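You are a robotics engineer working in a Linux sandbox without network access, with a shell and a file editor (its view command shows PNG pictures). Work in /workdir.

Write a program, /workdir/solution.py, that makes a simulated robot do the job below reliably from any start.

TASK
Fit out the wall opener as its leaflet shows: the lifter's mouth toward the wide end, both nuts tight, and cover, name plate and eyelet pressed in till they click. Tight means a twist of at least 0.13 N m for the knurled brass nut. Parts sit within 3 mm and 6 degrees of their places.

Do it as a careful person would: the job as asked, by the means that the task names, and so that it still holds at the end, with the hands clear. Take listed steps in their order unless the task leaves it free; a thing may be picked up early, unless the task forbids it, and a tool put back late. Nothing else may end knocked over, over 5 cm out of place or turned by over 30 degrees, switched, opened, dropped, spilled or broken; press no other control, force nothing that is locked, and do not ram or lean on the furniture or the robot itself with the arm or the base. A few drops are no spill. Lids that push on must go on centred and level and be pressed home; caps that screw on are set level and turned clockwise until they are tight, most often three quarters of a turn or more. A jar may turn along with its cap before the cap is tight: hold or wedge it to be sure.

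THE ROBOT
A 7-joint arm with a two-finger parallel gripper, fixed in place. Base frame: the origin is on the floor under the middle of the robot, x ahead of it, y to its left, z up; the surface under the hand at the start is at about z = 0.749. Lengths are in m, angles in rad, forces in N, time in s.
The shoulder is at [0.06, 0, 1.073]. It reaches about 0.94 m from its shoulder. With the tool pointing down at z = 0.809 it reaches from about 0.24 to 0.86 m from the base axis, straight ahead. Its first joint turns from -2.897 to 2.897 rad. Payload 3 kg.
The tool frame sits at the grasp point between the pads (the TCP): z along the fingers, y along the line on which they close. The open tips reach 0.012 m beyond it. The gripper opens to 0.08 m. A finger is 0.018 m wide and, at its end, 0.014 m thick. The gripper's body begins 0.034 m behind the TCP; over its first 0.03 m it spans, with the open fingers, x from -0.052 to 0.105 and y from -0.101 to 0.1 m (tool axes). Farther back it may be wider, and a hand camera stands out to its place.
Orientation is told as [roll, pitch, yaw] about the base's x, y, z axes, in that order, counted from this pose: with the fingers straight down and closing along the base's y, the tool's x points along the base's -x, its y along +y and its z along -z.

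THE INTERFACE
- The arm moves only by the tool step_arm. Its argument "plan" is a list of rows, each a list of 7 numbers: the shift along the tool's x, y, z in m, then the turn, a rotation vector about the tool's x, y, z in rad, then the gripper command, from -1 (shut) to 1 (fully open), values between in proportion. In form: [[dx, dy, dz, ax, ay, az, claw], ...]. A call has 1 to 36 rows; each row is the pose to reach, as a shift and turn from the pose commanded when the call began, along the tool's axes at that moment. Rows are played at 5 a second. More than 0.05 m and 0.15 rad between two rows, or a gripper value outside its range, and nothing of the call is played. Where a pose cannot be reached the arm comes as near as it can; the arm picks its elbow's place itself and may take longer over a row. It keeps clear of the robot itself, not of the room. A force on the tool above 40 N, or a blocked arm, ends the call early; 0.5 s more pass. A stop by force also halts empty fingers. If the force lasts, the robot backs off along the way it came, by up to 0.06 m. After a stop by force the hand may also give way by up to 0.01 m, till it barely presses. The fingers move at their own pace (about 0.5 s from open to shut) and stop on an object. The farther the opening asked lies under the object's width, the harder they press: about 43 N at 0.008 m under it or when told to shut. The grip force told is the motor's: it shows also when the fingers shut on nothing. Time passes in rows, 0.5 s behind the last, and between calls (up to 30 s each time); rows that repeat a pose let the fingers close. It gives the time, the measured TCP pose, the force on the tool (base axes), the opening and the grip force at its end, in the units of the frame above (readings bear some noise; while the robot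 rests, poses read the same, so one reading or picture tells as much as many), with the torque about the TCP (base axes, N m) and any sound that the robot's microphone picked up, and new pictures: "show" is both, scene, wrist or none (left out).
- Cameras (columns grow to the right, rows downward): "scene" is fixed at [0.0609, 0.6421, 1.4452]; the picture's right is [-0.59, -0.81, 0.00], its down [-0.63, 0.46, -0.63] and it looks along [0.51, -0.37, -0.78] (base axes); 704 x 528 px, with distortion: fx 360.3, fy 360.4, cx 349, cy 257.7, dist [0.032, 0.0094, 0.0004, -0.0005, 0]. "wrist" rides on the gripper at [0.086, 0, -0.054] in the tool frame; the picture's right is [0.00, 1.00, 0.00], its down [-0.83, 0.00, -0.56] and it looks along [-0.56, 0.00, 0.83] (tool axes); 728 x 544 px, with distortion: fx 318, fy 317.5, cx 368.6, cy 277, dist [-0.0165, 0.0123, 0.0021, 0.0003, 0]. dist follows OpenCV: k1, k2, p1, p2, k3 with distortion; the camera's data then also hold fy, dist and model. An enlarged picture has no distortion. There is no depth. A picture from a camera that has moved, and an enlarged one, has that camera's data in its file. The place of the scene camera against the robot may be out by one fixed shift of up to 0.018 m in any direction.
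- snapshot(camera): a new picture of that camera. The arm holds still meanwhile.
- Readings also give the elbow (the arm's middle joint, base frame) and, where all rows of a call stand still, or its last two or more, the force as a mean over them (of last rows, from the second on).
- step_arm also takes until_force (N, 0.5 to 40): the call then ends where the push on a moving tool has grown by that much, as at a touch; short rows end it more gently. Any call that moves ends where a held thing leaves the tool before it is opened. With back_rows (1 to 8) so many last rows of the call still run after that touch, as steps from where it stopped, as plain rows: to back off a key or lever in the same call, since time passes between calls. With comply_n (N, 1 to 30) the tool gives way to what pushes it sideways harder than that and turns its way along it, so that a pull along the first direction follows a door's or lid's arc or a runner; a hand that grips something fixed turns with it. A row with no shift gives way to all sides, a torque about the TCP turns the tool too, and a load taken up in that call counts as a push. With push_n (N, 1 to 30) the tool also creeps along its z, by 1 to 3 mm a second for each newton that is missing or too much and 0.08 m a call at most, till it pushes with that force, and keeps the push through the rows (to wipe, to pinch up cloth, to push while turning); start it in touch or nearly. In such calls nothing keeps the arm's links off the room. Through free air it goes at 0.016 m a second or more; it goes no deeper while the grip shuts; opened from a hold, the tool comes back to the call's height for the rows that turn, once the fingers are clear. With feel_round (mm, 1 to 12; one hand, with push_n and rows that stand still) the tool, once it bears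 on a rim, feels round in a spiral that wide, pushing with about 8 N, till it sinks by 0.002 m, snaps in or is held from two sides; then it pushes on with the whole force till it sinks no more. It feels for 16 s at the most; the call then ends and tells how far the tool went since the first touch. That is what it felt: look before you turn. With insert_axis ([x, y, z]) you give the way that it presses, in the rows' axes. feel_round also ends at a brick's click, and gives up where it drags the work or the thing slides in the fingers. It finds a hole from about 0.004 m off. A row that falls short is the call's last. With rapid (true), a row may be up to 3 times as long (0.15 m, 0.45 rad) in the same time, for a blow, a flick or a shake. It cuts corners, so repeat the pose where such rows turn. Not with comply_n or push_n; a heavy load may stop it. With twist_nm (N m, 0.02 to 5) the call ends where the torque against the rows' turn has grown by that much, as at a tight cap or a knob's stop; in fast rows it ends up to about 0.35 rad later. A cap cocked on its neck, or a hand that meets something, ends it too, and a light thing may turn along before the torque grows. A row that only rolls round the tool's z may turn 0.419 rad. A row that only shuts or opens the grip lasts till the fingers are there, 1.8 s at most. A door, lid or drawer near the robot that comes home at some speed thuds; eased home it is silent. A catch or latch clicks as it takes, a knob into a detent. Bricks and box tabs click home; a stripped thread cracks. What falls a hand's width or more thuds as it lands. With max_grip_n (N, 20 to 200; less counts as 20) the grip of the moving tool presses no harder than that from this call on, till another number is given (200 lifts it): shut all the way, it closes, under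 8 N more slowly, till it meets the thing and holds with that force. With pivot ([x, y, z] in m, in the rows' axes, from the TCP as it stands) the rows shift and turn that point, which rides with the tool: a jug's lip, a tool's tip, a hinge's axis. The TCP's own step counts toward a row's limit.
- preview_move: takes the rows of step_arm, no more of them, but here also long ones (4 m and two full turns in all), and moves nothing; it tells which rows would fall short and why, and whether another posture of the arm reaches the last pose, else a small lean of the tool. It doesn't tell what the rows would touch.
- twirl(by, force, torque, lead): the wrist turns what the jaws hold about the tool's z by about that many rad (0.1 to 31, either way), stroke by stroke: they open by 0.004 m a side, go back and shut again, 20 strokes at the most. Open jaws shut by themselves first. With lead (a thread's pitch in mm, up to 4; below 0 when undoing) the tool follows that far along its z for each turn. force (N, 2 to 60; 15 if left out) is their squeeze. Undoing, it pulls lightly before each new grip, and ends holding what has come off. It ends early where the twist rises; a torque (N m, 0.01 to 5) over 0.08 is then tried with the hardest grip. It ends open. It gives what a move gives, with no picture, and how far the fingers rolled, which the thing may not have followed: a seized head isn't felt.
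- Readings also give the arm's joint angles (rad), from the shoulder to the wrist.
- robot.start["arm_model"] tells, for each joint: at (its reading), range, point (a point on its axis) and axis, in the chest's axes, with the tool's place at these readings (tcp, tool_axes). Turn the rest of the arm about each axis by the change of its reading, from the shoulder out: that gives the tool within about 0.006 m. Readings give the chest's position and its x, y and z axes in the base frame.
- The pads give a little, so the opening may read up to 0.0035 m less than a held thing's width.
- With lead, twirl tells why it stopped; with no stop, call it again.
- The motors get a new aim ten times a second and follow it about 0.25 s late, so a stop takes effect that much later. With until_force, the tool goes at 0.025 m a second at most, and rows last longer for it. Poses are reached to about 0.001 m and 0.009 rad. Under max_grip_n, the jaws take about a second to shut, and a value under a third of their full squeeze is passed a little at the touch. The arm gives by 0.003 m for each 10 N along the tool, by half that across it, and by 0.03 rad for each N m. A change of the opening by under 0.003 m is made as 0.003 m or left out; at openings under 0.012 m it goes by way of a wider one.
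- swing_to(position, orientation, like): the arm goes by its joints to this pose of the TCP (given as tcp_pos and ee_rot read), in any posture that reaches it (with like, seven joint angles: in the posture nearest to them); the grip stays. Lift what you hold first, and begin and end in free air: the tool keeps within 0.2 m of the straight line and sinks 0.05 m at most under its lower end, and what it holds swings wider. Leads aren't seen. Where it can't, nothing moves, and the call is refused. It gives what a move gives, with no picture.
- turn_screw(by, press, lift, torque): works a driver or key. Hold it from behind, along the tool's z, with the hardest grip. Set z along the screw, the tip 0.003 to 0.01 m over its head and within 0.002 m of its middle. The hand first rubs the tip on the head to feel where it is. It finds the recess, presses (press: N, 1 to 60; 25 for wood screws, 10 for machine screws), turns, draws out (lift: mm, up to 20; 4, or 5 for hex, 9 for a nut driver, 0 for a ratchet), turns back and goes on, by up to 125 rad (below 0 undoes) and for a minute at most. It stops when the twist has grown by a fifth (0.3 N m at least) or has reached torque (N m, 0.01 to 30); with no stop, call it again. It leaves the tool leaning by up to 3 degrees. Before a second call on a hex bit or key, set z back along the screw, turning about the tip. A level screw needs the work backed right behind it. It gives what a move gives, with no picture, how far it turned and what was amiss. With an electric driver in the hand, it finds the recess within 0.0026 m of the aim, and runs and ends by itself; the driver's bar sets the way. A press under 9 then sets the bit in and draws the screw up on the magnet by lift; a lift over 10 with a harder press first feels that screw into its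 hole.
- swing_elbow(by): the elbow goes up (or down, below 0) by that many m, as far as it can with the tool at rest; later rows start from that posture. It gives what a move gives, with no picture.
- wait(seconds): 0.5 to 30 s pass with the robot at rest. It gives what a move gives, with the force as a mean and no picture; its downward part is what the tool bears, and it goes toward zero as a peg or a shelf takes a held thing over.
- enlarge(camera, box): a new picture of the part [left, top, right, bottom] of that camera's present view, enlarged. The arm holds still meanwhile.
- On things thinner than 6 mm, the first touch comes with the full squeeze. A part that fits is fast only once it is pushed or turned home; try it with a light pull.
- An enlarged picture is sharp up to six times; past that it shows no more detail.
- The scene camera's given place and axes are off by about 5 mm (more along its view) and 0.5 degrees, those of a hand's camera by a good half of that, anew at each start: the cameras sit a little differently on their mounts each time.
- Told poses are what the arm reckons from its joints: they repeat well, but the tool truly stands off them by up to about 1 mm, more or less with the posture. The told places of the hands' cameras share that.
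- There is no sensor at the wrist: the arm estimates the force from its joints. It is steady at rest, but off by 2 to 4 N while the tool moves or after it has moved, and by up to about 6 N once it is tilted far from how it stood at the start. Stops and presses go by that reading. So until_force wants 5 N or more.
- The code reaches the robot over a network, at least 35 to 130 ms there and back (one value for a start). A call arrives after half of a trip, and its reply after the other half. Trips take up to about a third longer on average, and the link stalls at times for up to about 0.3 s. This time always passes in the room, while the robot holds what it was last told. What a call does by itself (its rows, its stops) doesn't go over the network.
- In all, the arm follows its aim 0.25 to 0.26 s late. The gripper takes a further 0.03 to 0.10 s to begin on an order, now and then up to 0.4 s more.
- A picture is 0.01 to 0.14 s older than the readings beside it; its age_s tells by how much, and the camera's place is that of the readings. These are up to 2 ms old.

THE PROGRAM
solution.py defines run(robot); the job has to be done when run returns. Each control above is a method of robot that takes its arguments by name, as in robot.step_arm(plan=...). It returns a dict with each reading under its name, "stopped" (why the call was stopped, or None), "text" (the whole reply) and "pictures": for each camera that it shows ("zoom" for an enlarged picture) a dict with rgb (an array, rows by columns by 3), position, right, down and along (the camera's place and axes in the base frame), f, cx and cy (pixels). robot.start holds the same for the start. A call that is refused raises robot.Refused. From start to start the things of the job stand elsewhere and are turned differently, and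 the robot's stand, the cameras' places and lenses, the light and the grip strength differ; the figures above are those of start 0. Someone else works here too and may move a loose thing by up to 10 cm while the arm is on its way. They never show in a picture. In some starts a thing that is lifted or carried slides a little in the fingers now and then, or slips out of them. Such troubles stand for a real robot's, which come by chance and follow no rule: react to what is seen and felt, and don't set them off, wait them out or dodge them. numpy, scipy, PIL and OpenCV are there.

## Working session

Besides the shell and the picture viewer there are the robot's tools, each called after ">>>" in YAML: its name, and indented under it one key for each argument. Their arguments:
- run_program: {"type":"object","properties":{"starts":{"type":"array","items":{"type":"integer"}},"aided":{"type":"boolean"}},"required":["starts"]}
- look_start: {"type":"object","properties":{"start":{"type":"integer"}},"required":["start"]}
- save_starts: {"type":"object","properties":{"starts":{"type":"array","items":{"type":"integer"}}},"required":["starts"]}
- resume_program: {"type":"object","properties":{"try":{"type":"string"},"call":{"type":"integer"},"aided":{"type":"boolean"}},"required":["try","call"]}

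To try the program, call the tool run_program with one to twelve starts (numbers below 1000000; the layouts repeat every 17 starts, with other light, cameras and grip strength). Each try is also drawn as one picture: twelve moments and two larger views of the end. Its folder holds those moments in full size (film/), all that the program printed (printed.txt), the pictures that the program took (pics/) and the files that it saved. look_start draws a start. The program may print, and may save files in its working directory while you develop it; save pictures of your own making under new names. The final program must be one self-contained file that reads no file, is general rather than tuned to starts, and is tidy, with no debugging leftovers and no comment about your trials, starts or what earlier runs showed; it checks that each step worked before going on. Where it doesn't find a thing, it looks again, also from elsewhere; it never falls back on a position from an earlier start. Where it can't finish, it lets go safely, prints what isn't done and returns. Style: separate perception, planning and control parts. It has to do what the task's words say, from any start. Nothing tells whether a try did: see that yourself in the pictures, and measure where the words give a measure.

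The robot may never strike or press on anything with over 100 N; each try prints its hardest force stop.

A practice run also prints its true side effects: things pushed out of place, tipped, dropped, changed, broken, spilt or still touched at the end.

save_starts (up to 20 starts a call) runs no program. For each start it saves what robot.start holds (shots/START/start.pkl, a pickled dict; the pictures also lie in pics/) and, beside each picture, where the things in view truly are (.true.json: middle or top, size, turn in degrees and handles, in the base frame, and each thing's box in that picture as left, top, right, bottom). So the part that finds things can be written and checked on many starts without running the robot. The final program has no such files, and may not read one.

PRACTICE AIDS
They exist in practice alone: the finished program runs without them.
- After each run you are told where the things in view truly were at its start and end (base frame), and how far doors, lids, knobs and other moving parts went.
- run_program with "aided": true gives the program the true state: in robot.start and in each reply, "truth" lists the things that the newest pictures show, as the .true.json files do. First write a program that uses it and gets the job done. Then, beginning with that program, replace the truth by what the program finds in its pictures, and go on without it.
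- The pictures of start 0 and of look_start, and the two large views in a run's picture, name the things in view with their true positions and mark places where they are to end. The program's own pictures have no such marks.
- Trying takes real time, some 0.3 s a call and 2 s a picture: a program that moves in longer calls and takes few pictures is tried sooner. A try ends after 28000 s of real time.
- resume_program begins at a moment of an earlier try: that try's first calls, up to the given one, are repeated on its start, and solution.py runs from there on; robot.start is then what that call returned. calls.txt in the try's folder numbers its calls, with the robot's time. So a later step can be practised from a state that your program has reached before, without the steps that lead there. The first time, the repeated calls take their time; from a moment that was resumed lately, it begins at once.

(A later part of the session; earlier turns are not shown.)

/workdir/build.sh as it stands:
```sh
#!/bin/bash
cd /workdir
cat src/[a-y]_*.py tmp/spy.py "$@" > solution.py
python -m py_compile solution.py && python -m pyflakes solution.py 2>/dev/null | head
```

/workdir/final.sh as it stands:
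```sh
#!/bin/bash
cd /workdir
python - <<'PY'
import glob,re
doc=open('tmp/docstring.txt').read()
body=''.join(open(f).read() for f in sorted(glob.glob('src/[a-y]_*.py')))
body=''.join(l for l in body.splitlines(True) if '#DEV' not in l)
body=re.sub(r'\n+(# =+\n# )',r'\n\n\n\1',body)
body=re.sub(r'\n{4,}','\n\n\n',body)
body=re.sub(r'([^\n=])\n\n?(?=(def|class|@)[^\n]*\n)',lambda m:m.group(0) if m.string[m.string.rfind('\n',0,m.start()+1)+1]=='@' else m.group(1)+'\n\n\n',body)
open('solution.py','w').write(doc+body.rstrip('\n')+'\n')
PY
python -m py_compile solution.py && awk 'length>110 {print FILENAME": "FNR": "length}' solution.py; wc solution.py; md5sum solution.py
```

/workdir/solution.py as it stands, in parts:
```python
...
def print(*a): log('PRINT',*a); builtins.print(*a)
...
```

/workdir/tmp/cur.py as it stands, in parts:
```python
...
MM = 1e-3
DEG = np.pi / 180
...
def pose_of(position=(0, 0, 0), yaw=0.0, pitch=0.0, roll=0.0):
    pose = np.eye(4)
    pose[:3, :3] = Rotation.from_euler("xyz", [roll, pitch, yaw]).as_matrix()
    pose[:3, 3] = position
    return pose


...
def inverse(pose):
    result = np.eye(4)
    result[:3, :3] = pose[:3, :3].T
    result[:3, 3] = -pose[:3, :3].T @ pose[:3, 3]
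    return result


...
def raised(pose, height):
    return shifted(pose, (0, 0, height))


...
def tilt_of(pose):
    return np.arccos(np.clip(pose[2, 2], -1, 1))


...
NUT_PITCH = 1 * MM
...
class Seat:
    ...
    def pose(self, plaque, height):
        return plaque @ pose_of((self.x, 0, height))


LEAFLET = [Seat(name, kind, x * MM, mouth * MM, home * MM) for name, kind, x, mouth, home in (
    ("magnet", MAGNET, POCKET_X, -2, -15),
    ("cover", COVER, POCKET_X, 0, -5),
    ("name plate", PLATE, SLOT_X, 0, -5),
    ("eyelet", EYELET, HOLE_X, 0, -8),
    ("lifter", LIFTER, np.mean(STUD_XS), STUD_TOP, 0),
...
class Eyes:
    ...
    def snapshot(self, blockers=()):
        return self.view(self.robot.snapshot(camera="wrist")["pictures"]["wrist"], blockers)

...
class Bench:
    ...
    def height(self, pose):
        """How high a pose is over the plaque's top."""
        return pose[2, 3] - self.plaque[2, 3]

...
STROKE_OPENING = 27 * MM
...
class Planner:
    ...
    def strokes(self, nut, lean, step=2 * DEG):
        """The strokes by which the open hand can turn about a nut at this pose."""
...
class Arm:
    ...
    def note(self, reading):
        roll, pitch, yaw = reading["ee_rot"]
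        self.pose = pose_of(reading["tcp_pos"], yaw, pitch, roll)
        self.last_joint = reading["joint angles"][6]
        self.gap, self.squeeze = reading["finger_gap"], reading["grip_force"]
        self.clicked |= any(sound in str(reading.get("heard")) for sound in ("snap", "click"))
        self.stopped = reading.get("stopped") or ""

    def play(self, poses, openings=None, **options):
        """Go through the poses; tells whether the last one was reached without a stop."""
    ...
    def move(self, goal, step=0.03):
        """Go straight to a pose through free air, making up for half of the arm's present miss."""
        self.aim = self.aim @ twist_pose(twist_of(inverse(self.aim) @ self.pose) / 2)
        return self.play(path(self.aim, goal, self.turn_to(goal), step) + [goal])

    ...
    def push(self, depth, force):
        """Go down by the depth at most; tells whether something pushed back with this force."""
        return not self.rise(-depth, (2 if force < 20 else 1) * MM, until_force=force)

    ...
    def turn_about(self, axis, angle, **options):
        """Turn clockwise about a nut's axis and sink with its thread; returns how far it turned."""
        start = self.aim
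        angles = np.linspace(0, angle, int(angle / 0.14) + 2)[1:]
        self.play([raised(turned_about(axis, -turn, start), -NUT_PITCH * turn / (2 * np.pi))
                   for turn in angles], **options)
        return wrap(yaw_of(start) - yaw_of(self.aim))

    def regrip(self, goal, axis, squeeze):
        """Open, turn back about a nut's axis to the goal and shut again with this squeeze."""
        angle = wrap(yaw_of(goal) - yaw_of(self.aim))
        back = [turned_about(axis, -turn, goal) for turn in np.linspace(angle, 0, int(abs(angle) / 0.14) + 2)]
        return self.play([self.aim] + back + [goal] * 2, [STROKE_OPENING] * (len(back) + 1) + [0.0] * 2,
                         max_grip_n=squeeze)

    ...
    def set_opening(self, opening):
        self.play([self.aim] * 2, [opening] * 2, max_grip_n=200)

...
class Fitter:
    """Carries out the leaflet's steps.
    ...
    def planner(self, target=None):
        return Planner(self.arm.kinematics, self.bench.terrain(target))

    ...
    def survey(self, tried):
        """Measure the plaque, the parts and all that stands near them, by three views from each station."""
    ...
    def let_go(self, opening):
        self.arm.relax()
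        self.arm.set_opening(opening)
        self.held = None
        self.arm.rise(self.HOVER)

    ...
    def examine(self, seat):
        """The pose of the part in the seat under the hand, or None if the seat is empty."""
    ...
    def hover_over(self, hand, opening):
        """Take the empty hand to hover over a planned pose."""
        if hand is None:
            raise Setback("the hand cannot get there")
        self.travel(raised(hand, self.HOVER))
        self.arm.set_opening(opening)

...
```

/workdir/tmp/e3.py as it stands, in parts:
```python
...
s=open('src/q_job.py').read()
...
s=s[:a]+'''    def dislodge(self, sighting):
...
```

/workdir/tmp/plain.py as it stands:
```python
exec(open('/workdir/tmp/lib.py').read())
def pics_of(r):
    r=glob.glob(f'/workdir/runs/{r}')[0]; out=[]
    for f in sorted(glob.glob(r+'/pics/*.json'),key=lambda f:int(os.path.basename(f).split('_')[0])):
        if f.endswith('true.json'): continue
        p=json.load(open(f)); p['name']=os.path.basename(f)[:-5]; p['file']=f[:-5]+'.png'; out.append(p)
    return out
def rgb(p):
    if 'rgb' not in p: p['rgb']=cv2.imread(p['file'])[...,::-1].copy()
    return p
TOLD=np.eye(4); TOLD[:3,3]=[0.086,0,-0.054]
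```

```bash
cd /workdir && grep -n 'PLAN.*nut\|enlarge' runs/027_start57/log.txt | tail -16 | cut -c1-150; cat > tmp/gauge3.py <<'E'

def run(robot):
    robot.start['pictures']=robot.snapshot(camera='wrist')['pictures']
    f=Fitter(robot); arm,b=f.arm,f.bench
    T=robot.snapshot(camera='wrist')['truth']
    p=[t for t in T if t['name']=='opener plaque'][0]
    b.plaque=pose_of((*p['centre'][:2],0.7688),p['yaw']*DEG); b.seated=list(LEAFLET[:6])
    f.survey(0)
    last={}; note=arm.note
    def spy(r): last.update(r); note(r)
    arm.note=spy
    def yaw(seat):
        T=robot.snapshot(camera='wrist')['truth']; at=seat.pose(b.plaque,0)[:2,3]
        return [(t['yaw'],t['centre'][2]) for t in T if 'nut' in t['name'] and np.linalg.norm(np.array(t['centre'][:2])-at)<0.01]
    def go(seat,lean):
        planned=seat.pose(b.plaque,seat.home); S=f.planner().strokes(planned,lean*DEG)
        stroke=min(S,key=lambda s:s.cost)
        f.hover_over(stroke.start,STROKE_OPENING); nut=f.examine(seat)
        axis=seat.pose(b.plaque,seat.home); start=axis@inverse(planned)@stroke.start
        left = np.clip(b.height(nut) - seat.home, 0, 7 * MM)
        arm.move(raised(start,left+16*MM),0.01); arm.push(16*MM,9)
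        print(seat.name,'stroke',round(stroke.angle/DEG),'lean',round(tilt_of(start)/DEG),'left',round(left*1e3,1),yaw(seat))
        return axis,start,stroke,left
    def twirl(seat,**k):
        r=robot.twirl(**k); arm.note(r); arm.aim=arm.pose; arm.opening=arm.gap
        print('  twirl',k,{a:v for a,v in r.items() if a not in('text','clock','ee_rot','contact_force','joint angles','elbow','chest position','chest axes','pictures','truth')},yaw(seat))
        return r
    seat=LEAFLET[5]
    axis,start,stroke,left=go(seat,0)
    for _ in range(4):
        r=twirl(seat,by=15,force=6,torque=0.05,lead=1)
        if r['stopped']: break
    for t in (0.08,0.13,0.13,0.16): twirl(seat,by=1,force=15,torque=t,lead=1)
    f.let_go(STROKE_OPENING)
    for lean in (29,0):
        try: axis,start,stroke,left=go(seat,lean)
        except ValueError: print('no',lean); continue
        for i in range(6):
            arm.regrip(start,axis,35); arm.turn_about(axis,stroke.angle); print('   ',last['grip_force'],yaw(seat))
        if lean: f.let_go(STROKE_OPENING)
    arm.set_opening(STROKE_OPENING)
    for t in (0.13,0.2,0.3,0.5): twirl(seat,by=1,force=60,torque=t,lead=1)
    twirl(seat,by=-1.5,force=60,lead=-1)
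    f.let_go(STROKE_OPENING)
E
./final.sh >/dev/null; cp solution.py tmp/cur.py; cat tmp/cur.py tmp/gauge3.py > solution.py
```

```text
266:   #169 enlarge wrist [140, 188, 591, 525] pic 50
277:   #176 enlarge wrist [140, 148, 593, 487] pic 51
285:   #181 enlarge wrist [303, 322, 424, 412] pic 53
287:PLAN first nut True Grip(width=0.0206, tips=0.0025, yaw=0.0, x=0.0, y=0.0, cost=0.0, play=0.011, leans=(-0.2792526803190927, 0.7853981633974483)) 
291:   #185 enlarge wrist [270, 245, 461, 388] pic 54
297:   #190 enlarge wrist [162, 210, 570, 514] pic 55
309:   #197 enlarge wrist [182, 167, 546, 440] pic 56
316:   #202 enlarge wrist [183, 173, 548, 446] pic 57
428:   #309 enlarge wrist [183, 172, 548, 445] pic 58
436:   #314 enlarge wrist [308, 232, 430, 322] pic 60
438:PLAN second nut True Grip(width=0.0206, tips=0.0025, yaw=0.0, x=0.0, y=0.0, cost=0.0, play=0.011, leans=(-0.2792526803190927, 0.7853981633974483))
442:   #318 enlarge wrist [272, 245, 462, 386] pic 61
449:   #324 enlarge wrist [161, 211, 571, 517] pic 62
461:   #331 enlarge wrist [177, 174, 558, 459] pic 63
468:   #336 enlarge wrist [182, 171, 548, 444] pic 64
560:   #423 enlarge wrist [181, 172, 548, 446] pic 65
```

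>>> resume_program:
  try: "027_start57"
  call: 197
  aided: true

```text
start 57: the program ran to its end; ended at 618 s after 110 calls; force stops 3, the hardest at 42 N; side effects: none; picture: runs/051_start57/film.png
truly, at the start (base frame, m): pot magnet middle [0.498, 0.265, 0.745], turned -5.0 degrees; hooded iron lifter middle [0.424, 0.512, 0.752], turned -14.0 degrees; walnut magnet cover middle [0.481, 0.43, 0.748], turned 22.0 degrees; green name plate middle [0.395, 0.356, 0.747], turned -64.0 degrees; brass hanging eyelet middle [0.431, 0.611, 0.748], turned -132.0 degrees; knurled brass nut middle [0.501, 0.362, 0.748], turned 164.0 degrees; knurled brass nut middle [0.416, 0.299, 0.748], turned 92.0 degrees; caddy end panel middle [0.485, 0.205, 0.808], turned 0.0 degrees; caddy cross divider middle [0.463, 0.16, 0.779], turned 0.0 degrees; pine slat middle [0.55, 0.115, 0.758], turned -90.0 degrees; pine slat middle [0.55, 0.078, 0.758], turned -90.0 degrees; caddy end panel middle [0.643, 0.16, 0.808], turned 0.0 degrees; pine slat middle [0.55, 0.04, 0.758], turned -90.0 degrees; walnut slat middle [0.55, 0.003, 0.758], turned -90.0 degrees; walnut slat middle [0.55, -0.035, 0.758], turned -90.0 degrees; caddy cross divider middle [0.665, 0.205, 0.779], turned 0.0 degrees
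truly, at the end (base frame, m): hooded iron lifter middle [0.631, 0.497, 0.781], turned -90.0 degrees; walnut magnet cover middle [0.631, 0.408, 0.772], turned 14.0 degrees; green name plate middle [0.631, 0.352, 0.771], turned -90.0 degrees; brass hanging eyelet middle [0.631, 0.577, 0.769], turned 173.0 degrees; knurled brass nut middle [0.631, 0.46, 0.788], turned -12.0 degrees; knurled brass nut middle [0.416, 0.299, 0.748], turned 92.0 degrees; opener plaque middle [0.631, 0.46, 0.766], turned -90.0 degrees; caddy cross divider middle [0.665, 0.205, 0.779], turned 0.0 degrees; leaflet middle [0.899, 0.46, 0.873], turned -90.0 degrees; caddy end panel middle [0.485, 0.205, 0.808], turned 0.0 degrees; caddy end panel middle [0.643, 0.16, 0.808], turned 0.0 degrees; caddy cross divider middle [0.463, 0.16, 0.779], turned 0.0 degrees; pine slat middle [0.55, 0.115, 0.758], turned -90.0 degrees; cherry pocket opener middle [0.535, 0.825, 0.749], turned -87.0 degrees; blue fixings pack middle [0.435, 0.78, 0.755], turned -95.0 degrees; shipping label middle [0.655, 0.84, 0.815], turned -90.0 degrees
truly, parts that move: brown carton right wall turns from 90 (shut) to 0 (open) degrees: 2 at the start, 2 to 2 on the way, 2 at the end; brown carton right top flap turns from 90 (shut) to 0 (open) degrees: -0 at the start, -0 to -0 on the way, -0 at the end
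, and hold nothing', 'tcp_pos': [0.612, 0.4647, 0.8052], 'mean force': [-1.52, 0.71, 1.44], 'ft_torque': [-0.01, 0.01, 0.11], 'finger_gap': 0.0, 'grip_force': 18.5, 'stops so far': '2, the hardest at 42 N', 'fingers rolled': 0.0, 'strokes': 0} [(94.0, 0.789)]
first nut stroke 26 lean 29 left 5.7 [(92.0, 0.789)]
    23.8 [(66.0, 0.789)]
    24.2 [(40.0, 0.789)]
    24.2 [(15.0, 0.789)]
    23.8 [(-11.0, 0.789)]
    24.3 [(-38.0, 0.789)]
    24.2 [(-63.0, 0.789)]
first nut stroke 62 lean 0 left 6.2 [(-63.0, 0.789)]
    24.6 [(-124.0, 0.789)]
    23.9 [(174.0, 0.789)]
    23.7 [(112.0, 0.788)]
    24.5 [(49.0, 0.788)]
    23.8 [(-13.0, 0.788)]
    23.7 [(-75.0, 0.788)]
  twirl {'by': 1, 'force': 60, 'torque': 0.13, 'lead': 1} {'stopped': 'the twist at the wrist rose to the torque asked for', 'tcp_pos': [0.6261, 0.4484, 0.7928], 'mean force': [-5.79, -19.9, 5.51], 'ft_torque': [0.07, 0.05, 0.23], 'finger_gap': 0.0482, 'grip_force': 0.0, 'stops so far': '2, the hardest at 42 N', 'fingers rolled': 0.192, 'strokes': 2} [(-100.0, 0.788)]
  twirl {'by': 1, 'force': 60, 'torque': 0.2, 'lead': 1} {'stopped': 'the force on the tool passed its limit at 42 N (the readings are from after the stop); the commanded pose is now the measured one', 'tcp_pos': [0.6117, 0.4654, 0.7998], 'ft_torque': [-0.06, -0.06, 0.04], 'finger_gap': 0.0061, 'grip_force': 0.2, 'stops so far': '3, the hardest at 42 N', 'fingers rolled': 0.017, 'strokes': 1} [(-10.0, 0.788)]
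  twirl {'by': 1, 'force': 60, 'torque': 0.3, 'lead': 1} {'stopped': 'the jaws are shut, and hold nothing', 'tcp_pos': [0.6118, 0.4648, 0.8004], 'mean force': [-0.92, 2.81, -0.13], 'ft_torque': [-0.23, -0.06, -0.13], 'finger_gap': 0.0, 'grip_force': 18.9, 'stops so far': '3, the hardest at 42 N', 'fingers rolled': 0.0, 'strokes': 0} [(-7.0, 0.788)]
  twirl {'by': 1, 'force': 60, 'torque': 0.5, 'lead': 1} {'stopped': 'the jaws are shut, and hold nothing', 'tcp_pos': [0.6118, 0.4648, 0.8004], 'mean force': [-0.14, 1.84, -0.19], 'ft_torque': [-0.25, -0.05, -0.14], 'finger_gap': 0.0, 'grip_force': 19.2, 'stops so far': '3, the hardest at 42 N', 'fingers rolled': 0.0, 'strokes': 0} [(-7.0, 0.788)]
  twirl {'by': -1.5, 'force': 60, 'lead': -1} {'stopped': 'the jaws are shut, and hold nothing', 'tcp_pos': [0.6118, 0.4648, 0.8004], 'mean force': [-0.1, 1.61, -0.22], 'ft_torque': [-0.21, -0.06, -0.14], 'finger_gap': 0.0, 'grip_force': 19.5, 'stops so far': '3, the hardest at 42 N', 'fingers rolled': 0.0, 'strokes': 0} [(-7.0, 0.788)]
```

```bash
cd /workdir && head -8 runs/051_start57/printed.txt | cut -c1-520
```

```text
first nut stroke 60 lean 0 left 6.6 [(97.0, 0.789)]
  twirl {'by': 15, 'force': 6, 'torque': 0.05, 'lead': 1} {'stopped': 'the twist at the wrist rose to the torque asked for', 'tcp_pos': [0.6301, 0.4573, 0.8011], 'mean force': [4.47, -2.65, 2.02], 'ft_torque': [-0.2, 0.03, -0.14], 'finger_gap': 0.0307, 'grip_force': 0.0, 'stops so far': '1, the hardest at 40 N', 'fingers rolled': 1.361, 'strokes': 3} [(10.0, 0.789)]
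  twirl {'by': 1, 'force': 15, 'torque': 0.08, 'lead': 1} {'stopped': 'the twist at the wrist rose to the torque asked for', 'tcp_pos': [0.6256, 0.4489, 0.8], 'mean force': [-7.93, -22.65, 7.98], 'ft_torque': [-0.1, -0.01, 0.26], 'finger_gap': 0.0466, 'grip_force': 0.0, 'stops so far': '1, the hardest at 40 N', 'fingers rolled': 0.035, 'strokes': 2} [(-1.0, 0.789)]
  twirl {'by': 1, 'force': 15, 'torque': 0.13, 'lead': 1} {'stopped': 'the force on the tool passed its limit at 42 N (the readings are from after the stop); the commanded pose is now the measured one', 'tcp_pos': [0.6217, 0.449, 0.805], 'ft_torque': [0.07, 0.21, 0.15], 'finger_gap': 0.047, 'grip_force': 0.2, 'stops so far': '2, the hardest at 42 N', 'fingers rolled': 0.017, 'strokes': 1} [(22.0, 0.789)]
  twirl {'by': 1, 'force': 15, 'torque': 0.13, 'lead': 1} {'stopped': 'the jaws are shut, and hold nothing', 'tcp_pos': [0.6121, 0.4647, 0.8052], 'mean force': [-2.82, 1.78, 1.16], 'ft_torque': [-0.01, 0.04, 0.11], 'finger_gap': 0.0, 'grip_force': 18.7, 'stops so far': '2, the hardest at 42 N', 'fingers rolled': 0.0, 'strokes': 0} [(94.0, 0.789)]
  twirl {'by': 1, 'force': 15, 'torque': 0.16, 'lead': 1} {'stopped': 'the jaws are shut, and hold nothing', 'tcp_pos': [0.612, 0.4647, 0.8052], 'mean force': [-1.52, 0.71, 1.44], 'ft_torque': [-0.01, 0.01, 0.11], 'finger_gap': 0.0, 'grip_force': 18.5, 'stops so far': '2, the hardest at 42 N', 'fingers rolled': 0.0, 'strokes': 0} [(94.0, 0.789)]
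first nut stroke 26 lean 29 left 5.7 [(92.0, 0.789)]
    23.8 [(66.0, 0.789)]
```

```bash
cd /workdir && grep -n 'PLAN.*nut\|enlarge' runs/027_start80/log.txt | tail -14 | cut -c1-70; cat > tmp/gauge4.py <<'E'

def run(robot):
    robot.start['pictures']=robot.snapshot(camera='wrist')['pictures']
    f=Fitter(robot); arm,b=f.arm,f.bench
    T=robot.snapshot(camera='wrist')['truth']
    p=[t for t in T if t['name']=='opener plaque'][0]
    b.plaque=pose_of((*p['centre'][:2],0.7688),p['yaw']*DEG); b.seated=list(LEAFLET[:6])
    f.survey(0)
    last={}; note=arm.note
    def spy(r): last.update(r); note(r)
    arm.note=spy
    def yaw(seat):
        T=robot.snapshot(camera='wrist')['truth']; at=seat.pose(b.plaque,0)[:2,3]
        return [t['yaw'] for t in T if 'nut' in t['name'] and np.linalg.norm(np.array(t['centre'][:2])-at)<0.01][0]
    def go(seat,leans):
        planned=seat.pose(b.plaque,seat.home); S=[s for lean in leans for s in f.planner().strokes(planned,lean*DEG)]
        stroke=min(S,key=lambda s:s.cost)
        f.hover_over(stroke.start,STROKE_OPENING); nut=f.examine(seat)
        axis=seat.pose(b.plaque,seat.home); start=axis@inverse(planned)@stroke.start
        left = np.clip(b.height(nut) - seat.home, 0, 7 * MM)
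        arm.move(raised(start,left+16*MM),0.01); arm.push(16*MM,9)
        print(seat.name,'stroke',round(stroke.angle/DEG),'lean',round(tilt_of(start)/DEG),'left',round(left*1e3,1),yaw(seat))
        return axis,start,stroke,left
    seat=LEAFLET[5]
    axis,start,stroke,left=go(seat,[0])
    ys=[]
    for level in np.arange(left,-NUT_PITCH,-NUT_PITCH*stroke.angle/(2*np.pi)):
        arm.play([arm.aim],[STROKE_OPENING]); 
        goal=raised(start,max(level,0)); arm.move(goal,0.01); arm.play([goal]*3,[15.5*MM]*3,max_grip_n=20); g=last['grip_force']
        arm.turn_about(axis,stroke.angle)
        if level<1.6*MM: ys.append((g,yaw(seat)))
    print('light',ys)
    for leans,squeezes in (([29,-29],[20,24]),([0],[20,24,28,32,38,200])):
        f.let_go(STROKE_OPENING)
        try: axis,start,stroke,left=go(seat,leans)
        except ValueError: print('no',leans); continue
        for q in squeezes:
            ys=[]
            for i in range(6):
                arm.regrip(start,axis,q); arm.turn_about(axis,stroke.angle); ys.append(yaw(seat))
            print('   ',q,last['grip_force'],ys,last.get('heard'))
    f.let_go(STROKE_OPENING)
E
cat tmp/cur.py tmp/gauge4.py > solution.py
```

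```text
197:   #132 enlarge wrist [330, 266, 451, 357] pic 42
199:PLAN first nut True Grip(width=0.0206, tips=0.0025, yaw=0.0, x=0.0
203:   #136 enlarge wrist [271, 241, 473, 392] pic 43
209:   #141 enlarge wrist [154, 204, 591, 531] pic 44
221:   #148 enlarge wrist [178, 167, 562, 454] pic 45
228:   #153 enlarge wrist [177, 167, 564, 456] pic 46
346:   #264 enlarge wrist [180, 167, 566, 455] pic 47
354:   #269 enlarge wrist [307, 231, 428, 321] pic 49
356:PLAN second nut True Grip(width=0.0206, tips=0.0025, yaw=0.0, x=0.
360:   #273 enlarge wrist [270, 243, 472, 394] pic 50
366:   #278 enlarge wrist [153, 205, 592, 533] pic 51
378:   #285 enlarge wrist [182, 159, 569, 448] pic 52
385:   #290 enlarge wrist [179, 166, 565, 454] pic 53
497:   #393 enlarge wrist [177, 164, 566, 454] pic 54
```

>>> resume_program:
  try: "027_start80"
  call: 148
  aided: true

```text
start 80: the program crashed; ended at 626 s after 209 calls; force stops 0; side effects: none; picture: runs/052_start80/film.png
truly, at the start (base frame, m): pot magnet middle [0.531, 0.406, 0.745], turned 61.0 degrees; hooded iron lifter middle [0.326, 0.463, 0.752], turned 89.0 degrees; walnut magnet cover middle [0.551, 0.48, 0.748], turned -23.0 degrees; green name plate middle [0.248, 0.454, 0.747], turned 69.0 degrees; brass hanging eyelet middle [0.24, 0.565, 0.748], turned 107.0 degrees; knurled brass nut middle [0.478, 0.506, 0.748], turned 69.0 degrees; knurled brass nut middle [0.472, 0.459, 0.748], turned -39.0 degrees
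truly, at the end (base frame, m): hooded iron lifter middle [0.403, 0.631, 0.781], turned -1.0 degrees; walnut magnet cover middle [0.492, 0.629, 0.772], turned -11.0 degrees; green name plate middle [0.548, 0.629, 0.771], turned 0.0 degrees; brass hanging eyelet middle [0.323, 0.631, 0.769], turned 92.0 degrees; knurled brass nut middle [0.478, 0.506, 0.748], turned 69.0 degrees; knurled brass nut middle [0.44, 0.63, 0.783], turned -138.0 degrees; opener plaque middle [0.44, 0.63, 0.766], turned 0.0 degrees; leaflet middle [0.44, 0.899, 0.873], turned 0.0 degrees; caddy cross divider middle [0.695, 0.665, 0.779], turned 90.0 degrees; caddy end panel middle [0.695, 0.485, 0.808], turned 90.0 degrees; caddy end panel middle [0.74, 0.643, 0.808], turned 90.0 degrees; caddy cross divider middle [0.74, 0.463, 0.779], turned 90.0 degrees; pine slat middle [0.785, 0.55, 0.758], turned 0.0 degrees; cherry pocket opener middle [0.075, 0.535, 0.749], turned 3.0 degrees; blue fixings pack middle [0.12, 0.435, 0.755], turned -5.0 degrees; pine slat middle [0.822, 0.55, 0.758], turned 0.0 degrees
truly, parts that move: brown carton right wall turns from 90 (shut) to 0 (open) degrees: 2 at the start, 2 to 2 on the way, 2 at the end; brown carton right top flap turns from 90 (shut) to 0 (open) degrees: -0 at the start, -0 to -0 on the way, -0 at the end; brown carton right bottom flap turns from 90 (shut) to 0 (open) degrees: -0 at the start, -0 to -0 on the way, -0 at the end
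first nut stroke 62 lean 0 left 5.6 -175.0
light [(17.3, 87.0), (16.7, 25.0), (16.6, -33.0), (17.0, -95.0), (17.1, -157.0), (16.4, 147.0), (16.5, 84.0), (17.1, 21.0), (17.0, -40.0), (17.2, -102.0), (16.7, -136.0), (16.2, -137.0), (16.3, -137.0), (16.9, -137.0), (17.1, -138.0)]
Traceback (most recent call last):
  File "solution.py", line 2193, in run
    try: axis,start,stroke,left=go(seat,leans)
                                ~~^^^^^^^^^^^^
  File "solution.py", line 2178, in go
    left = np.clip(b.height(nut) - seat.home, 0, 7 * MM)
                   ~~~~~~~~^^^^^
  File "solution.py", line 1004, in height
    return pose[2, 3] - self.plaque[2, 3]
           ~~~~^^^^^^
TypeError: 'NoneType' object is not subscriptable
```

```bash
cd /workdir && tail -9 runs/052_start80/calls.txt; python - <<'E'
s=open('tmp/gauge4.py').read()
a=s.index("    axis,start,stroke,left=go(seat,[0])"); b=s.index("    for leans,squeezes")
s=s[:a]+s[b:]
s=s.replace("f.hover_over(stroke.start,STROKE_OPENING); nut=f.examine(seat)","f.hover_over(stroke.start,STROKE_OPENING); b.seated=list(LEAFLET[:5]); f.examine(seat); nut=planned; b.seated=list(LEAFLET[:6])").replace("        f.let_go(STROKE_OPENING)\n        try","        if leans==[0]: f.let_go(STROKE_OPENING)\n        try")
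open('tmp/gauge4.py','w').write(s)
E
cat tmp/cur.py tmp/gauge4.py > solution.py
```

```text
349 616.4 s step_arm
350 616.4 s snapshot
351 617.6 s step_arm
352 619.0 s step_arm
353 621.8 s step_arm
354 623.6 s swing_to
355 625.0 s step_arm
356 626.0 s step_arm
357 626.0 s enlarge
```

>>> resume_program:
  try: "052_start80"
  call: 353
  aided: true

```text
start 80: the program ran to its end; ended at 982 s after 186 calls; force stops 0; side effects: none; picture: runs/053_start80/film.png
truly, at the start (base frame, m): pot magnet middle [0.531, 0.406, 0.745], turned 61.0 degrees; hooded iron lifter middle [0.326, 0.463, 0.752], turned 89.0 degrees; walnut magnet cover middle [0.551, 0.48, 0.748], turned -23.0 degrees; green name plate middle [0.248, 0.454, 0.747], turned 69.0 degrees; brass hanging eyelet middle [0.24, 0.565, 0.748], turned 107.0 degrees; knurled brass nut middle [0.478, 0.506, 0.748], turned 69.0 degrees; knurled brass nut middle [0.472, 0.459, 0.748], turned -39.0 degrees
truly, at the end (base frame, m): hooded iron lifter middle [0.403, 0.63, 0.781], turned -1.0 degrees; walnut magnet cover middle [0.491, 0.629, 0.772], turned -11.0 degrees; green name plate middle [0.547, 0.629, 0.771], turned 0.0 degrees; brass hanging eyelet middle [0.322, 0.63, 0.769], turned 93.0 degrees; knurled brass nut middle [0.478, 0.506, 0.748], turned 69.0 degrees; knurled brass nut middle [0.439, 0.629, 0.783], turned -158.0 degrees; opener plaque middle [0.439, 0.629, 0.766], turned 0.0 degrees; leaflet middle [0.44, 0.899, 0.873], turned 0.0 degrees; caddy cross divider middle [0.695, 0.665, 0.779], turned 90.0 degrees; caddy end panel middle [0.695, 0.485, 0.808], turned 90.0 degrees; caddy end panel middle [0.74, 0.643, 0.808], turned 90.0 degrees; caddy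 cross divider middle [0.74, 0.463, 0.779], turned 90.0 degrees; pine slat middle [0.785, 0.55, 0.758], turned 0.0 degrees; cherry pocket opener middle [0.075, 0.535, 0.749], turned 3.0 degrees; blue fixings pack middle [0.12, 0.435, 0.755], turned -5.0 degrees; label feeder middle [0.06, 0.681, 0.777], turned 0.0 degrees
truly, parts that move: brown carton right wall turns from 90 (shut) to 0 (open) degrees: 2 at the start, 2 to 2 on the way, 2 at the end; brown carton right top flap turns from 90 (shut) to 0 (open) degrees: -0 at the start, -0 to -0 on the way, -0 at the end; brown carton right bottom flap turns from 90 (shut) to 0 (open) degrees: -0 at the start, -0 to -0 on the way, -0 at the end
first nut stroke 70 lean 29 left 0.2 -138.0
    20 19.3 [-138.0, -138.0, -138.0, -139.0, -139.0, -139.0] None
    24 22.2 [-140.0, -141.0, -141.0, -141.0, -141.0, -142.0] None
first nut stroke 62 lean 0 left 0.0 -142.0
    20 22.0 [-142.0, -142.0, -142.0, -142.0, -142.0, -143.0] None
    24 21.1 [-142.0, -143.0, -143.0, -143.0, -143.0, -143.0] None
    28 25.8 [-143.0, -143.0, -144.0, -144.0, -144.0, -144.0] None
    32 22.7 [-144.0, -144.0, -145.0, -145.0, -145.0, -145.0] None
    38 35.6 [-145.0, -145.0, -146.0, -146.0, -146.0, -146.0] None
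    200 43.9 [-147.0, -147.0, -148.0, -148.0, -155.0, -159.0] None
```

```bash
cd /workdir && tail -4 runs/053_start80/calls.txt; python - <<'E'
s=open('tmp/gauge4.py').read()
s=s.replace("(([29,-29],[20,24]),([0],[20,24,28,32,38,200]))","(([1],[35,200,200,200,200]),)")
open('tmp/gauge5.py','w').write(s)
E
cat tmp/cur.py tmp/gauge5.py > solution.py
```

```text
536 979.9 s step_arm
537 980.0 s snapshot
538 981.0 s step_arm
539 982.3 s step_arm
```

>>> resume_program:
  try: "053_start80"
  call: 539
  aided: true

```text
start 80: the program ran to its end; ended at 1206 s after 123 calls; force stops 1, the hardest at 40 N; side effects: none; picture: runs/054_start80/film.png
truly, at the start (base frame, m): pot magnet middle [0.531, 0.406, 0.745], turned 61.0 degrees; hooded iron lifter middle [0.326, 0.463, 0.752], turned 89.0 degrees; walnut magnet cover middle [0.551, 0.48, 0.748], turned -23.0 degrees; green name plate middle [0.248, 0.454, 0.747], turned 69.0 degrees; brass hanging eyelet middle [0.24, 0.565, 0.748], turned 107.0 degrees; knurled brass nut middle [0.478, 0.506, 0.748], turned 69.0 degrees; knurled brass nut middle [0.472, 0.459, 0.748], turned -39.0 degrees
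truly, at the end (base frame, m): hooded iron lifter middle [0.403, 0.63, 0.781], turned 0.0 degrees; walnut magnet cover middle [0.491, 0.629, 0.772], turned -11.0 degrees; green name plate middle [0.547, 0.629, 0.771], turned 0.0 degrees; brass hanging eyelet middle [0.322, 0.63, 0.769], turned 93.0 degrees; knurled brass nut middle [0.478, 0.506, 0.748], turned 69.0 degrees; knurled brass nut middle [0.439, 0.629, 0.783], turned 174.0 degrees; opener plaque middle [0.439, 0.629, 0.766], turned 0.0 degrees; leaflet middle [0.44, 0.899, 0.873], turned 0.0 degrees; caddy cross divider middle [0.695, 0.665, 0.779], turned 90.0 degrees; caddy end panel middle [0.695, 0.485, 0.808], turned 90.0 degrees; caddy end panel middle [0.74, 0.643, 0.808], turned 90.0 degrees; caddy cross divider middle [0.74, 0.463, 0.779], turned 90.0 degrees; pine slat middle [0.785, 0.55, 0.758], turned 0.0 degrees; cherry pocket opener middle [0.075, 0.535, 0.749], turned 3.0 degrees; blue fixings pack middle [0.12, 0.435, 0.755], turned -5.0 degrees; label feeder middle [0.06, 0.681, 0.777], turned 0.0 degrees
truly, parts that move: brown carton right wall turns from 90 (shut) to 0 (open) degrees: 2 at the start, 2 to 2 on the way, 2 at the end; brown carton right top flap turns from 90 (shut) to 0 (open) degrees: -0 at the start, -0 to -0 on the way, -0 at the end; brown carton right bottom flap turns from 90 (shut) to 0 (open) degrees: -0 at the start, -0 to -0 on the way, -0 at the end
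first nut stroke 62 lean 1 left 0.0 -158.0
    35 32.6 [-158.0, -161.0, -162.0, -163.0, -164.0, -165.0] None
    200 44.5 [-167.0, -169.0, -171.0, -172.0, -173.0, -174.0] None
    200 44.0 [-175.0, -176.0, -177.0, -178.0, -178.0, -179.0] None
    200 44.2 [-179.0, -180.0, 180.0, 179.0, 179.0, 178.0] None
    200 44.1 [178.0, 177.0, 176.0, 176.0, 175.0, 174.0] None
```

```bash
cd /workdir && sed 's/^def run(robot):/def _run(robot):/' tmp/gauge5.py > tmp/gauge5s.py && ./build.sh tmp/gauge5s.py
```

```text
(no output)
```

>>> resume_program:
  try: "053_start80"
  call: 539
  aided: true

```text
start 80: the program ran to its end; ended at 1217 s after 124 calls; force stops 0; side effects: none; picture: runs/055_start80/film.png
truly, at the start (base frame, m): pot magnet middle [0.531, 0.406, 0.745], turned 61.0 degrees; hooded iron lifter middle [0.326, 0.463, 0.752], turned 89.0 degrees; walnut magnet cover middle [0.551, 0.48, 0.748], turned -23.0 degrees; green name plate middle [0.248, 0.454, 0.747], turned 69.0 degrees; brass hanging eyelet middle [0.24, 0.565, 0.748], turned 107.0 degrees; knurled brass nut middle [0.478, 0.506, 0.748], turned 69.0 degrees; knurled brass nut middle [0.472, 0.459, 0.748], turned -39.0 degrees
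truly, at the end (base frame, m): hooded iron lifter middle [0.403, 0.63, 0.781], turned 0.0 degrees; walnut magnet cover middle [0.491, 0.629, 0.772], turned -11.0 degrees; green name plate middle [0.547, 0.629, 0.771], turned 0.0 degrees; brass hanging eyelet middle [0.322, 0.629, 0.769], turned 93.0 degrees; knurled brass nut middle [0.478, 0.506, 0.748], turned 69.0 degrees; knurled brass nut middle [0.439, 0.629, 0.783], turned 175.0 degrees; opener plaque middle [0.439, 0.629, 0.766], turned 0.0 degrees; leaflet middle [0.44, 0.899, 0.873], turned 0.0 degrees; caddy cross divider middle [0.695, 0.665, 0.779], turned 90.0 degrees; caddy end panel middle [0.695, 0.485, 0.808], turned 90.0 degrees; caddy end panel middle [0.74, 0.643, 0.808], turned 90.0 degrees; caddy cross divider middle [0.74, 0.463, 0.779], turned 90.0 degrees; pine slat middle [0.785, 0.55, 0.758], turned 0.0 degrees; cherry pocket opener middle [0.075, 0.535, 0.749], turned 3.0 degrees; blue fixings pack middle [0.12, 0.435, 0.755], turned -5.0 degrees; label feeder middle [0.06, 0.681, 0.777], turned 0.0 degrees
truly, parts that move: brown carton right wall turns from 90 (shut) to 0 (open) degrees: 2 at the start, 2 to 2 on the way, 2 at the end; brown carton right top flap turns from 90 (shut) to 0 (open) degrees: -0 at the start, -0 to -0 on the way, -0 at the end; brown carton right bottom flap turns from 90 (shut) to 0 (open) degrees: -0 at the start, -0 to -0 on the way, -0 at the end
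first nut stroke 62 lean 1 left 0.1 -158.0
    35 31.7 [-161.0, -162.0, -163.0, -164.0, -165.0, -166.0] None
    200 43.7 [-168.0, -170.0, -171.0, -172.0, -174.0, -175.0] None
    200 44.0 [-175.0, -176.0, -177.0, -178.0, -178.0, -179.0] None
    200 43.5 [-180.0, 180.0, 179.0, 179.0, 178.0, 178.0] None
    200 44.1 [177.0, 177.0, 176.0, 176.0, 175.0, 174.0] None
```

```bash
cd /workdir && paste <(sed -n '540,580p' runs/054_start80/calls.txt) <(sed -n '540,580p' runs/055_start80/calls.txt); grep '   #' runs/055_start80/log.txt | sed -n '1,34p' | cut -c1-210
```

```text
540 982.4 s snapshot	540 982.4 s snapshot
541 982.5 s snapshot	541 982.5 s snapshot
542 983.9 s step_arm	542 983.9 s step_arm
543 986.6 s swing_to	543 986.6 s swing_to
544 988.0 s step_arm	544 988.0 s step_arm
545 988.1 s enlarge	545 988.1 s enlarge
546 989.1 s swing_to	546 989.3 s swing_to
547 989.2 s snapshot	547 989.3 s snapshot
548 990.4 s step_arm	548 990.5 s step_arm
549 990.4 s snapshot	549 990.6 s snapshot
550 991.6 s step_arm	550 991.8 s step_arm
551 991.7 s snapshot	551 991.9 s snapshot
552 993.9 s swing_to	552 993.4 s swing_to
553 994.0 s snapshot	553 993.4 s snapshot
554 995.2 s step_arm	554 994.7 s step_arm
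555 995.2 s snapshot	555 994.7 s snapshot
556 997.2 s step_arm	556 996.0 s step_arm
557 997.2 s snapshot	557 996.0 s snapshot
558 1002.5 s swing_to	558 1001.3 s swing_to
559 1002.5 s snapshot	559 1001.4 s snapshot
560 1003.7 s step_arm	560 1002.6 s step_arm
561 1003.8 s snapshot	561 1002.6 s snapshot
562 1005.0 s step_arm	562 1003.9 s step_arm
563 1005.0 s snapshot	563 1003.9 s snapshot
564 1016.4 s swing_to	564 1015.8 s swing_to
565 1017.7 s step_arm	565 1017.2 s step_arm
566 1018.9 s step_arm	566 1018.5 s step_arm
567 1018.9 s enlarge	567 1018.6 s enlarge
568 1020.5 s step_arm	568 1020.1 s step_arm
569 1022.5 s step_arm	569 1022.7 s step_arm
570 1022.5 s snapshot	570 1022.8 s snapshot
571 1023.6 s step_arm	571 1024.5 s step_arm
572 1025.8 s step_arm	572 1026.7 s step_arm
573 1025.9 s snapshot	573 1026.8 s snapshot
574 1029.7 s step_arm	574 1031.4 s step_arm
575 1031.9 s step_arm	575 1033.6 s step_arm
576 1032.0 s snapshot	576 1033.7 s snapshot
577 1035.8 s step_arm	577 1038.3 s step_arm
578 1038.0 s step_arm	578 1040.4 s step_arm
579 1038.1 s snapshot	579 1040.5 s snapshot
580 1042.7 s step_arm	580 1045.2 s step_arm
   #1 snapshot wrist  pic 0
   #2 snapshot wrist  pic 1
   #3 step_ 4  983.9 [0.4387, 0.6295, 0.9405] [-2.000e-01 -1.000e-01  1.488e+02] F [-1.1  1.6 -1.4] Tz 0.07 0.027 0.0   
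   #4 swing 0  986.6 [0.6091, 0.4939, 1.027] [   0.2   34.  -137.7] F [ 0.2  1.4 -3.5] Tz 0.01 0.027 0.0 [ 0.7  0.4  0.   1.9 -0.   0.3 -3.1]  
   #5 step_ 2 {'max_grip_n': 200} 988.0 [0.609, 0.494, 1.0269] [   0.2   34.  -137.8] F [ 0.2  1.4 -3.5] Tz 0.02 0.0802 0.1   
   #6 enlarge wrist [106, 156, 626, 544] pic 2
   #7 swing 0  989.3 [0.6086, 0.4908, 1.0311] [   0.2   34.  -137.8] F [ 1.4  0.9 -4.5] Tz -0.1 0.0802 0.1 [ 0.7  0.4  0.   1.9 -0.   0.3 -3.1]  
   #8 snapshot wrist  pic 3
   #9 step_ 3  990.5 [0.5729, 0.4932, 1.0307] [ 1.000e-01  3.410e+01 -1.383e+02] F [ 2.7  0.7 -4.4] Tz 0.03 0.0802 0.1   
   #10 snapshot wrist  pic 4
   #11 step_ 3  991.8 [0.6069, 0.4558, 1.0305] [   0.    34.  -138.3] F [ 0.1  2.  -2.3] Tz -0.04 0.0802 0.1   
   #12 snapshot wrist  pic 5
   #13 swing 0  993.4 [0.4148, 0.4852, 1.0303] [ 1.000e-01  3.400e+01 -1.263e+02] F [ 0.5  0.8 -4.6] Tz 0.04 0.0802 0.1 [ 0.9  0.   0.1  2.4 -0.   0.1 -3.1]  
   #14 snapshot wrist  pic 6
   #15 step_ 3  994.7 [0.3804, 0.4795, 1.031] [   0.   34. -126.] F [ 1.9  1.3 -4.1] Tz 0.24 0.0802 0.1   
   #16 snapshot wrist  pic 7
   #17 step_ 3  996.0 [0.421, 0.4506, 1.0309] [-1.00e-01  3.40e+01 -1.26e+02] F [-0.6  0.8 -4.4] Tz -0.08 0.0802 0.1   
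   #18 snapshot wrist  pic 8
   #19 swing 0  1001.3 [0.252, 0.5585, 1.0305] [ 0.  34.1 71. ] F [0.  2.3 0.8] Tz 0.08 0.0802 0.0 [ 1.2  0.6  0.   1.3 -0.   1.9  0. ]  
   #20 snapshot wrist  pic 9
   #21 step_ 3  1002.6 [0.2207, 0.5425, 1.0308] [ 0.  34.1 70.9] F [-1.3  1.6  1. ] Tz 0.18 0.0802 0.1   
   #22 snapshot wrist  pic 10
   #23 step_ 3  1003.9 [0.2674, 0.5265, 1.0305] [ 0.  34.1 70.9] F [-3.2  3.3  2.3] Tz 0.44 0.0802 0.1   
   #24 snapshot wrist  pic 11
   #25 swing 0  1015.8 [0.4391, 0.6296, 0.9395] [ 1.000e-01  9.000e-01 -1.497e+02] F [ 0.5  1.6 -0.4] Tz 0.05 0.0802 0.1 [ 1.   0.7 -0.   1.4  0.   1.1 -2.6]  
   #26 step_ 4  1017.2 [0.4395, 0.6289, 0.834] [   0.     1.  -149.3] F [ 1.8  1.4 -1.7] Tz 0.09 0.0802 0.1   
   #27 step_ 2 {'max_grip_n': 200} 1018.5 [0.4395, 0.629, 0.8341] [   0.     1.1 -149.3] F [ 1.8  1.4 -1.8] Tz 0.1 0.0266 0.0   
   #28 enlarge wrist [179, 168, 563, 455] pic 12
   #29 step_ 4  1020.1 [0.438, 0.6299, 0.8105] [   0.     1.1 -149.3] F [ 0.5  1.7 -0.2] Tz 0.28 0.0266 0.1   
   #30 step_ 10 {'until_force': 9} 1022.7 [0.4375, 0.6295, 0.7948] [   0.     1.1 -149.3] F [ 1.8  1.4 -0.1] Tz 0.09 0.0266 0.1 [ 1.   0.9 -0.   1.4  0.   0.8 -2.6]  
   #31 snapshot wrist  pic 13
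   #32 step_ 5 {'max_grip_n': 35} 1024.5 [0.4377, 0.6294, 0.7946] [   0.     1.1 -149.8] F [1.1 0.8 0.8] Tz 0.01 0.0198 33.0   
   #33 step_ 8  1026.7 [0.4376, 0.6307, 0.7948] [ -0.4   0.8 148.7] F [ 1.7  6.3 -1.1] Tz 0.18 0.0201 34.4 [ 1.2  0.9 -0.2  1.4  0.2  0.8 -1.7]  
   #34 snapshot wrist  pic 14
```

```bash
cd /workdir && python - <<'E'
exec(open('/workdir/tmp/plain.py').read())
for r in ('054_start80','055_start80'):
    for p in pics_of(r)[:16]: print(r,p['name'],p['position'],np.round(p['along'],3),np.round(p['right'],2))
E
diff <(sed -n '1,539p' runs/054_start80/calls.txt) <(sed -n '1,539p' runs/055_start80/calls.txt) | head -5; ls runs/054_start80 runs/054_start80/film; diff runs/054_start80/solution.py tmp/cur.py | head -5; tail -30 runs/054_start80/calls.txt | tr '\n' ';'
```

```text
054_start80 595_wrist [0.5115, 0.5845, 0.8877] [-0.482  0.293 -0.826] [-0.52 -0.86 -0.  ]
054_start80 596_wrist [0.5115, 0.5845, 0.8877] [-0.482  0.293 -0.826] [-0.52 -0.86 -0.  ]
054_start80 600_zoom [0.639, 0.5211, 1.1201] [-0.005 -0.002 -1.   ] [ 0.67 -0.74 -0.  ]
054_start80 602_wrist [0.6386, 0.518, 1.1237] [-0.005 -0.001 -1.   ] [ 0.67 -0.74 -0.  ]
054_start80 604_wrist [0.6033, 0.5197, 1.1239] [-0.004 -0.001 -1.   ] [ 0.67 -0.74 -0.  ]
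054_start80 606_wrist [0.6363, 0.4831, 1.124] [-0.005 -0.001 -1.   ] [ 0.67 -0.74 -0.  ]
054_start80 608_wrist [0.4399, 0.5181, 1.124] [-0.006 -0.002 -1.   ] [ 0.81 -0.59 -0.  ]
054_start80 610_wrist [0.4046, 0.5123, 1.1242] [-0.004 -0.001 -1.   ] [ 0.81 -0.59 -0.  ]
054_start80 612_wrist [0.4425, 0.4841, 1.124] [ 0.002 -0.006 -1.   ] [ 0.81 -0.59  0.  ]
054_start80 614_wrist [0.2378, 0.5203, 1.1239] [ 0.001  0.003 -1.   ] [-0.95  0.32  0.  ]
054_start80 616_wrist [0.2068, 0.5039, 1.1238] [ 0.     0.003 -1.   ] [-0.95  0.32  0.  ]
054_start80 618_wrist [0.2528, 0.4877, 1.1239] [-0.001  0.003 -1.   ] [-0.95  0.32  0.  ]
054_start80 623_zoom [0.5121, 0.6728, 0.8897] [-0.471 -0.278 -0.837] [ 0.51 -0.86 -0.  ]
054_start80 626_wrist [0.5094, 0.6725, 0.8612] [-0.474 -0.275 -0.837] [ 0.51 -0.86 -0.01]
054_start80 629_wrist [0.5085, 0.5853, 0.8612] [-0.464  0.291 -0.837] [-0.53 -0.85 -0.  ]
054_start80 632_wrist [0.509, 0.5855, 0.8496] [-0.465  0.291 -0.836] [-0.52 -0.85 -0.01]
055_start80 596_wrist [0.5115, 0.5845, 0.8877] [-0.482  0.293 -0.826] [-0.52 -0.86 -0.  ]
055_start80 597_wrist [0.5115, 0.5845, 0.8877] [-0.482  0.293 -0.826] [-0.52 -0.86 -0.  ]
055_start80 601_zoom [0.6388, 0.5217, 1.1202] [-0.002 -0.005 -1.   ] [ 0.67 -0.74  0.  ]
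055_start80 603_wrist [0.6383, 0.5185, 1.1243] [-0.002 -0.005 -1.   ] [ 0.67 -0.74  0.  ]
055_start80 605_wrist [0.6032, 0.5201, 1.1239] [-0.001 -0.003 -1.   ] [ 0.66 -0.75  0.  ]
055_start80 607_wrist [0.6365, 0.483, 1.1238] [-0.003 -0.001 -1.   ] [ 0.67 -0.75 -0.  ]
055_start80 609_wrist [0.4379, 0.5185, 1.1238] [-0.002 -0.004 -1.   ] [ 0.81 -0.59  0.  ]
055_start80 611_wrist [0.4038, 0.5129, 1.1244] [-0.003 -0.003 -1.   ] [ 0.81 -0.59 -0.  ]
055_start80 613_wrist [0.4441, 0.4836, 1.1239] [-0.004 -0.003 -1.   ] [ 0.81 -0.59 -0.  ]
055_start80 615_wrist [0.2373, 0.5191, 1.1236] [ 0.001  0.001 -1.   ] [-0.95  0.33 -0.  ]
055_start80 617_wrist [0.2067, 0.5034, 1.1239] [ 0.001  0.003 -1.   ] [-0.95  0.33 -0.  ]
055_start80 619_wrist [0.2531, 0.4874, 1.1237] [ 0.     0.002 -1.   ] [-0.95  0.33  0.  ]
055_start80 623_zoom [0.5119, 0.6723, 0.8898] [-0.471 -0.279 -0.837] [ 0.51 -0.86 -0.  ]
055_start80 626_wrist [0.5099, 0.6729, 0.8505] [-0.471 -0.279 -0.837] [ 0.51 -0.86 -0.  ]
055_start80 629_wrist [0.5095, 0.5856, 0.85] [-0.468  0.291 -0.835] [-0.52 -0.85 -0.01]
055_start80 633_wrist [0.5091, 0.5856, 0.8498] [-0.468  0.291 -0.834] [-0.52 -0.85 -0.01]
runs/054_start80:
calls.txt
film
film.png
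pics
printed.txt
solution.py

runs/054_start80/film:
00_619s.png
01_656s.png
02_694s.png
03_773s.png
04_814s.png
05_861s.png
06_908s.png
07_956s.png
08_1016s.png
09_1129s.png
10_1189s.png
11_1206s.png
2159,2192d2158
< 
< def run(robot):
<     robot.start['pictures']=robot.snapshot(camera='wrist')['pictures']
<     f=Fitter(robot); arm,b=f.arm,f.bench
633 1149.2 s snapshot;634 1153.0 s step_arm;635 1155.2 s step_arm;636 1155.2 s snapshot;637 1159.4 s step_arm;638 1161.6 s step_arm;639 1161.7 s snapshot;640 1165.4 s step_arm;641 1167.6 s step_arm;642 1167.7 s snapshot;643 1171.5 s step_arm;644 1173.6 s step_arm;645 1173.7 s snapshot;646 1177.5 s step_arm;647 1179.6 s step_arm;648 1179.7 s snapshot;649 1183.3 s step_arm;650 1185.5 s step_arm;651 1185.6 s snapshot;652 1189.3 s step_arm;653 1191.5 s step_arm;654 1191.6 s snapshot;655 1195.4 s step_arm;656 1197.5 s step_arm;657 1197.6 s snapshot;658 1201.6 s step_arm;659 1203.7 s step_arm;660 1203.8 s snapshot;661 1204.8 s step_arm;662 1206.1 s step_arm;
```

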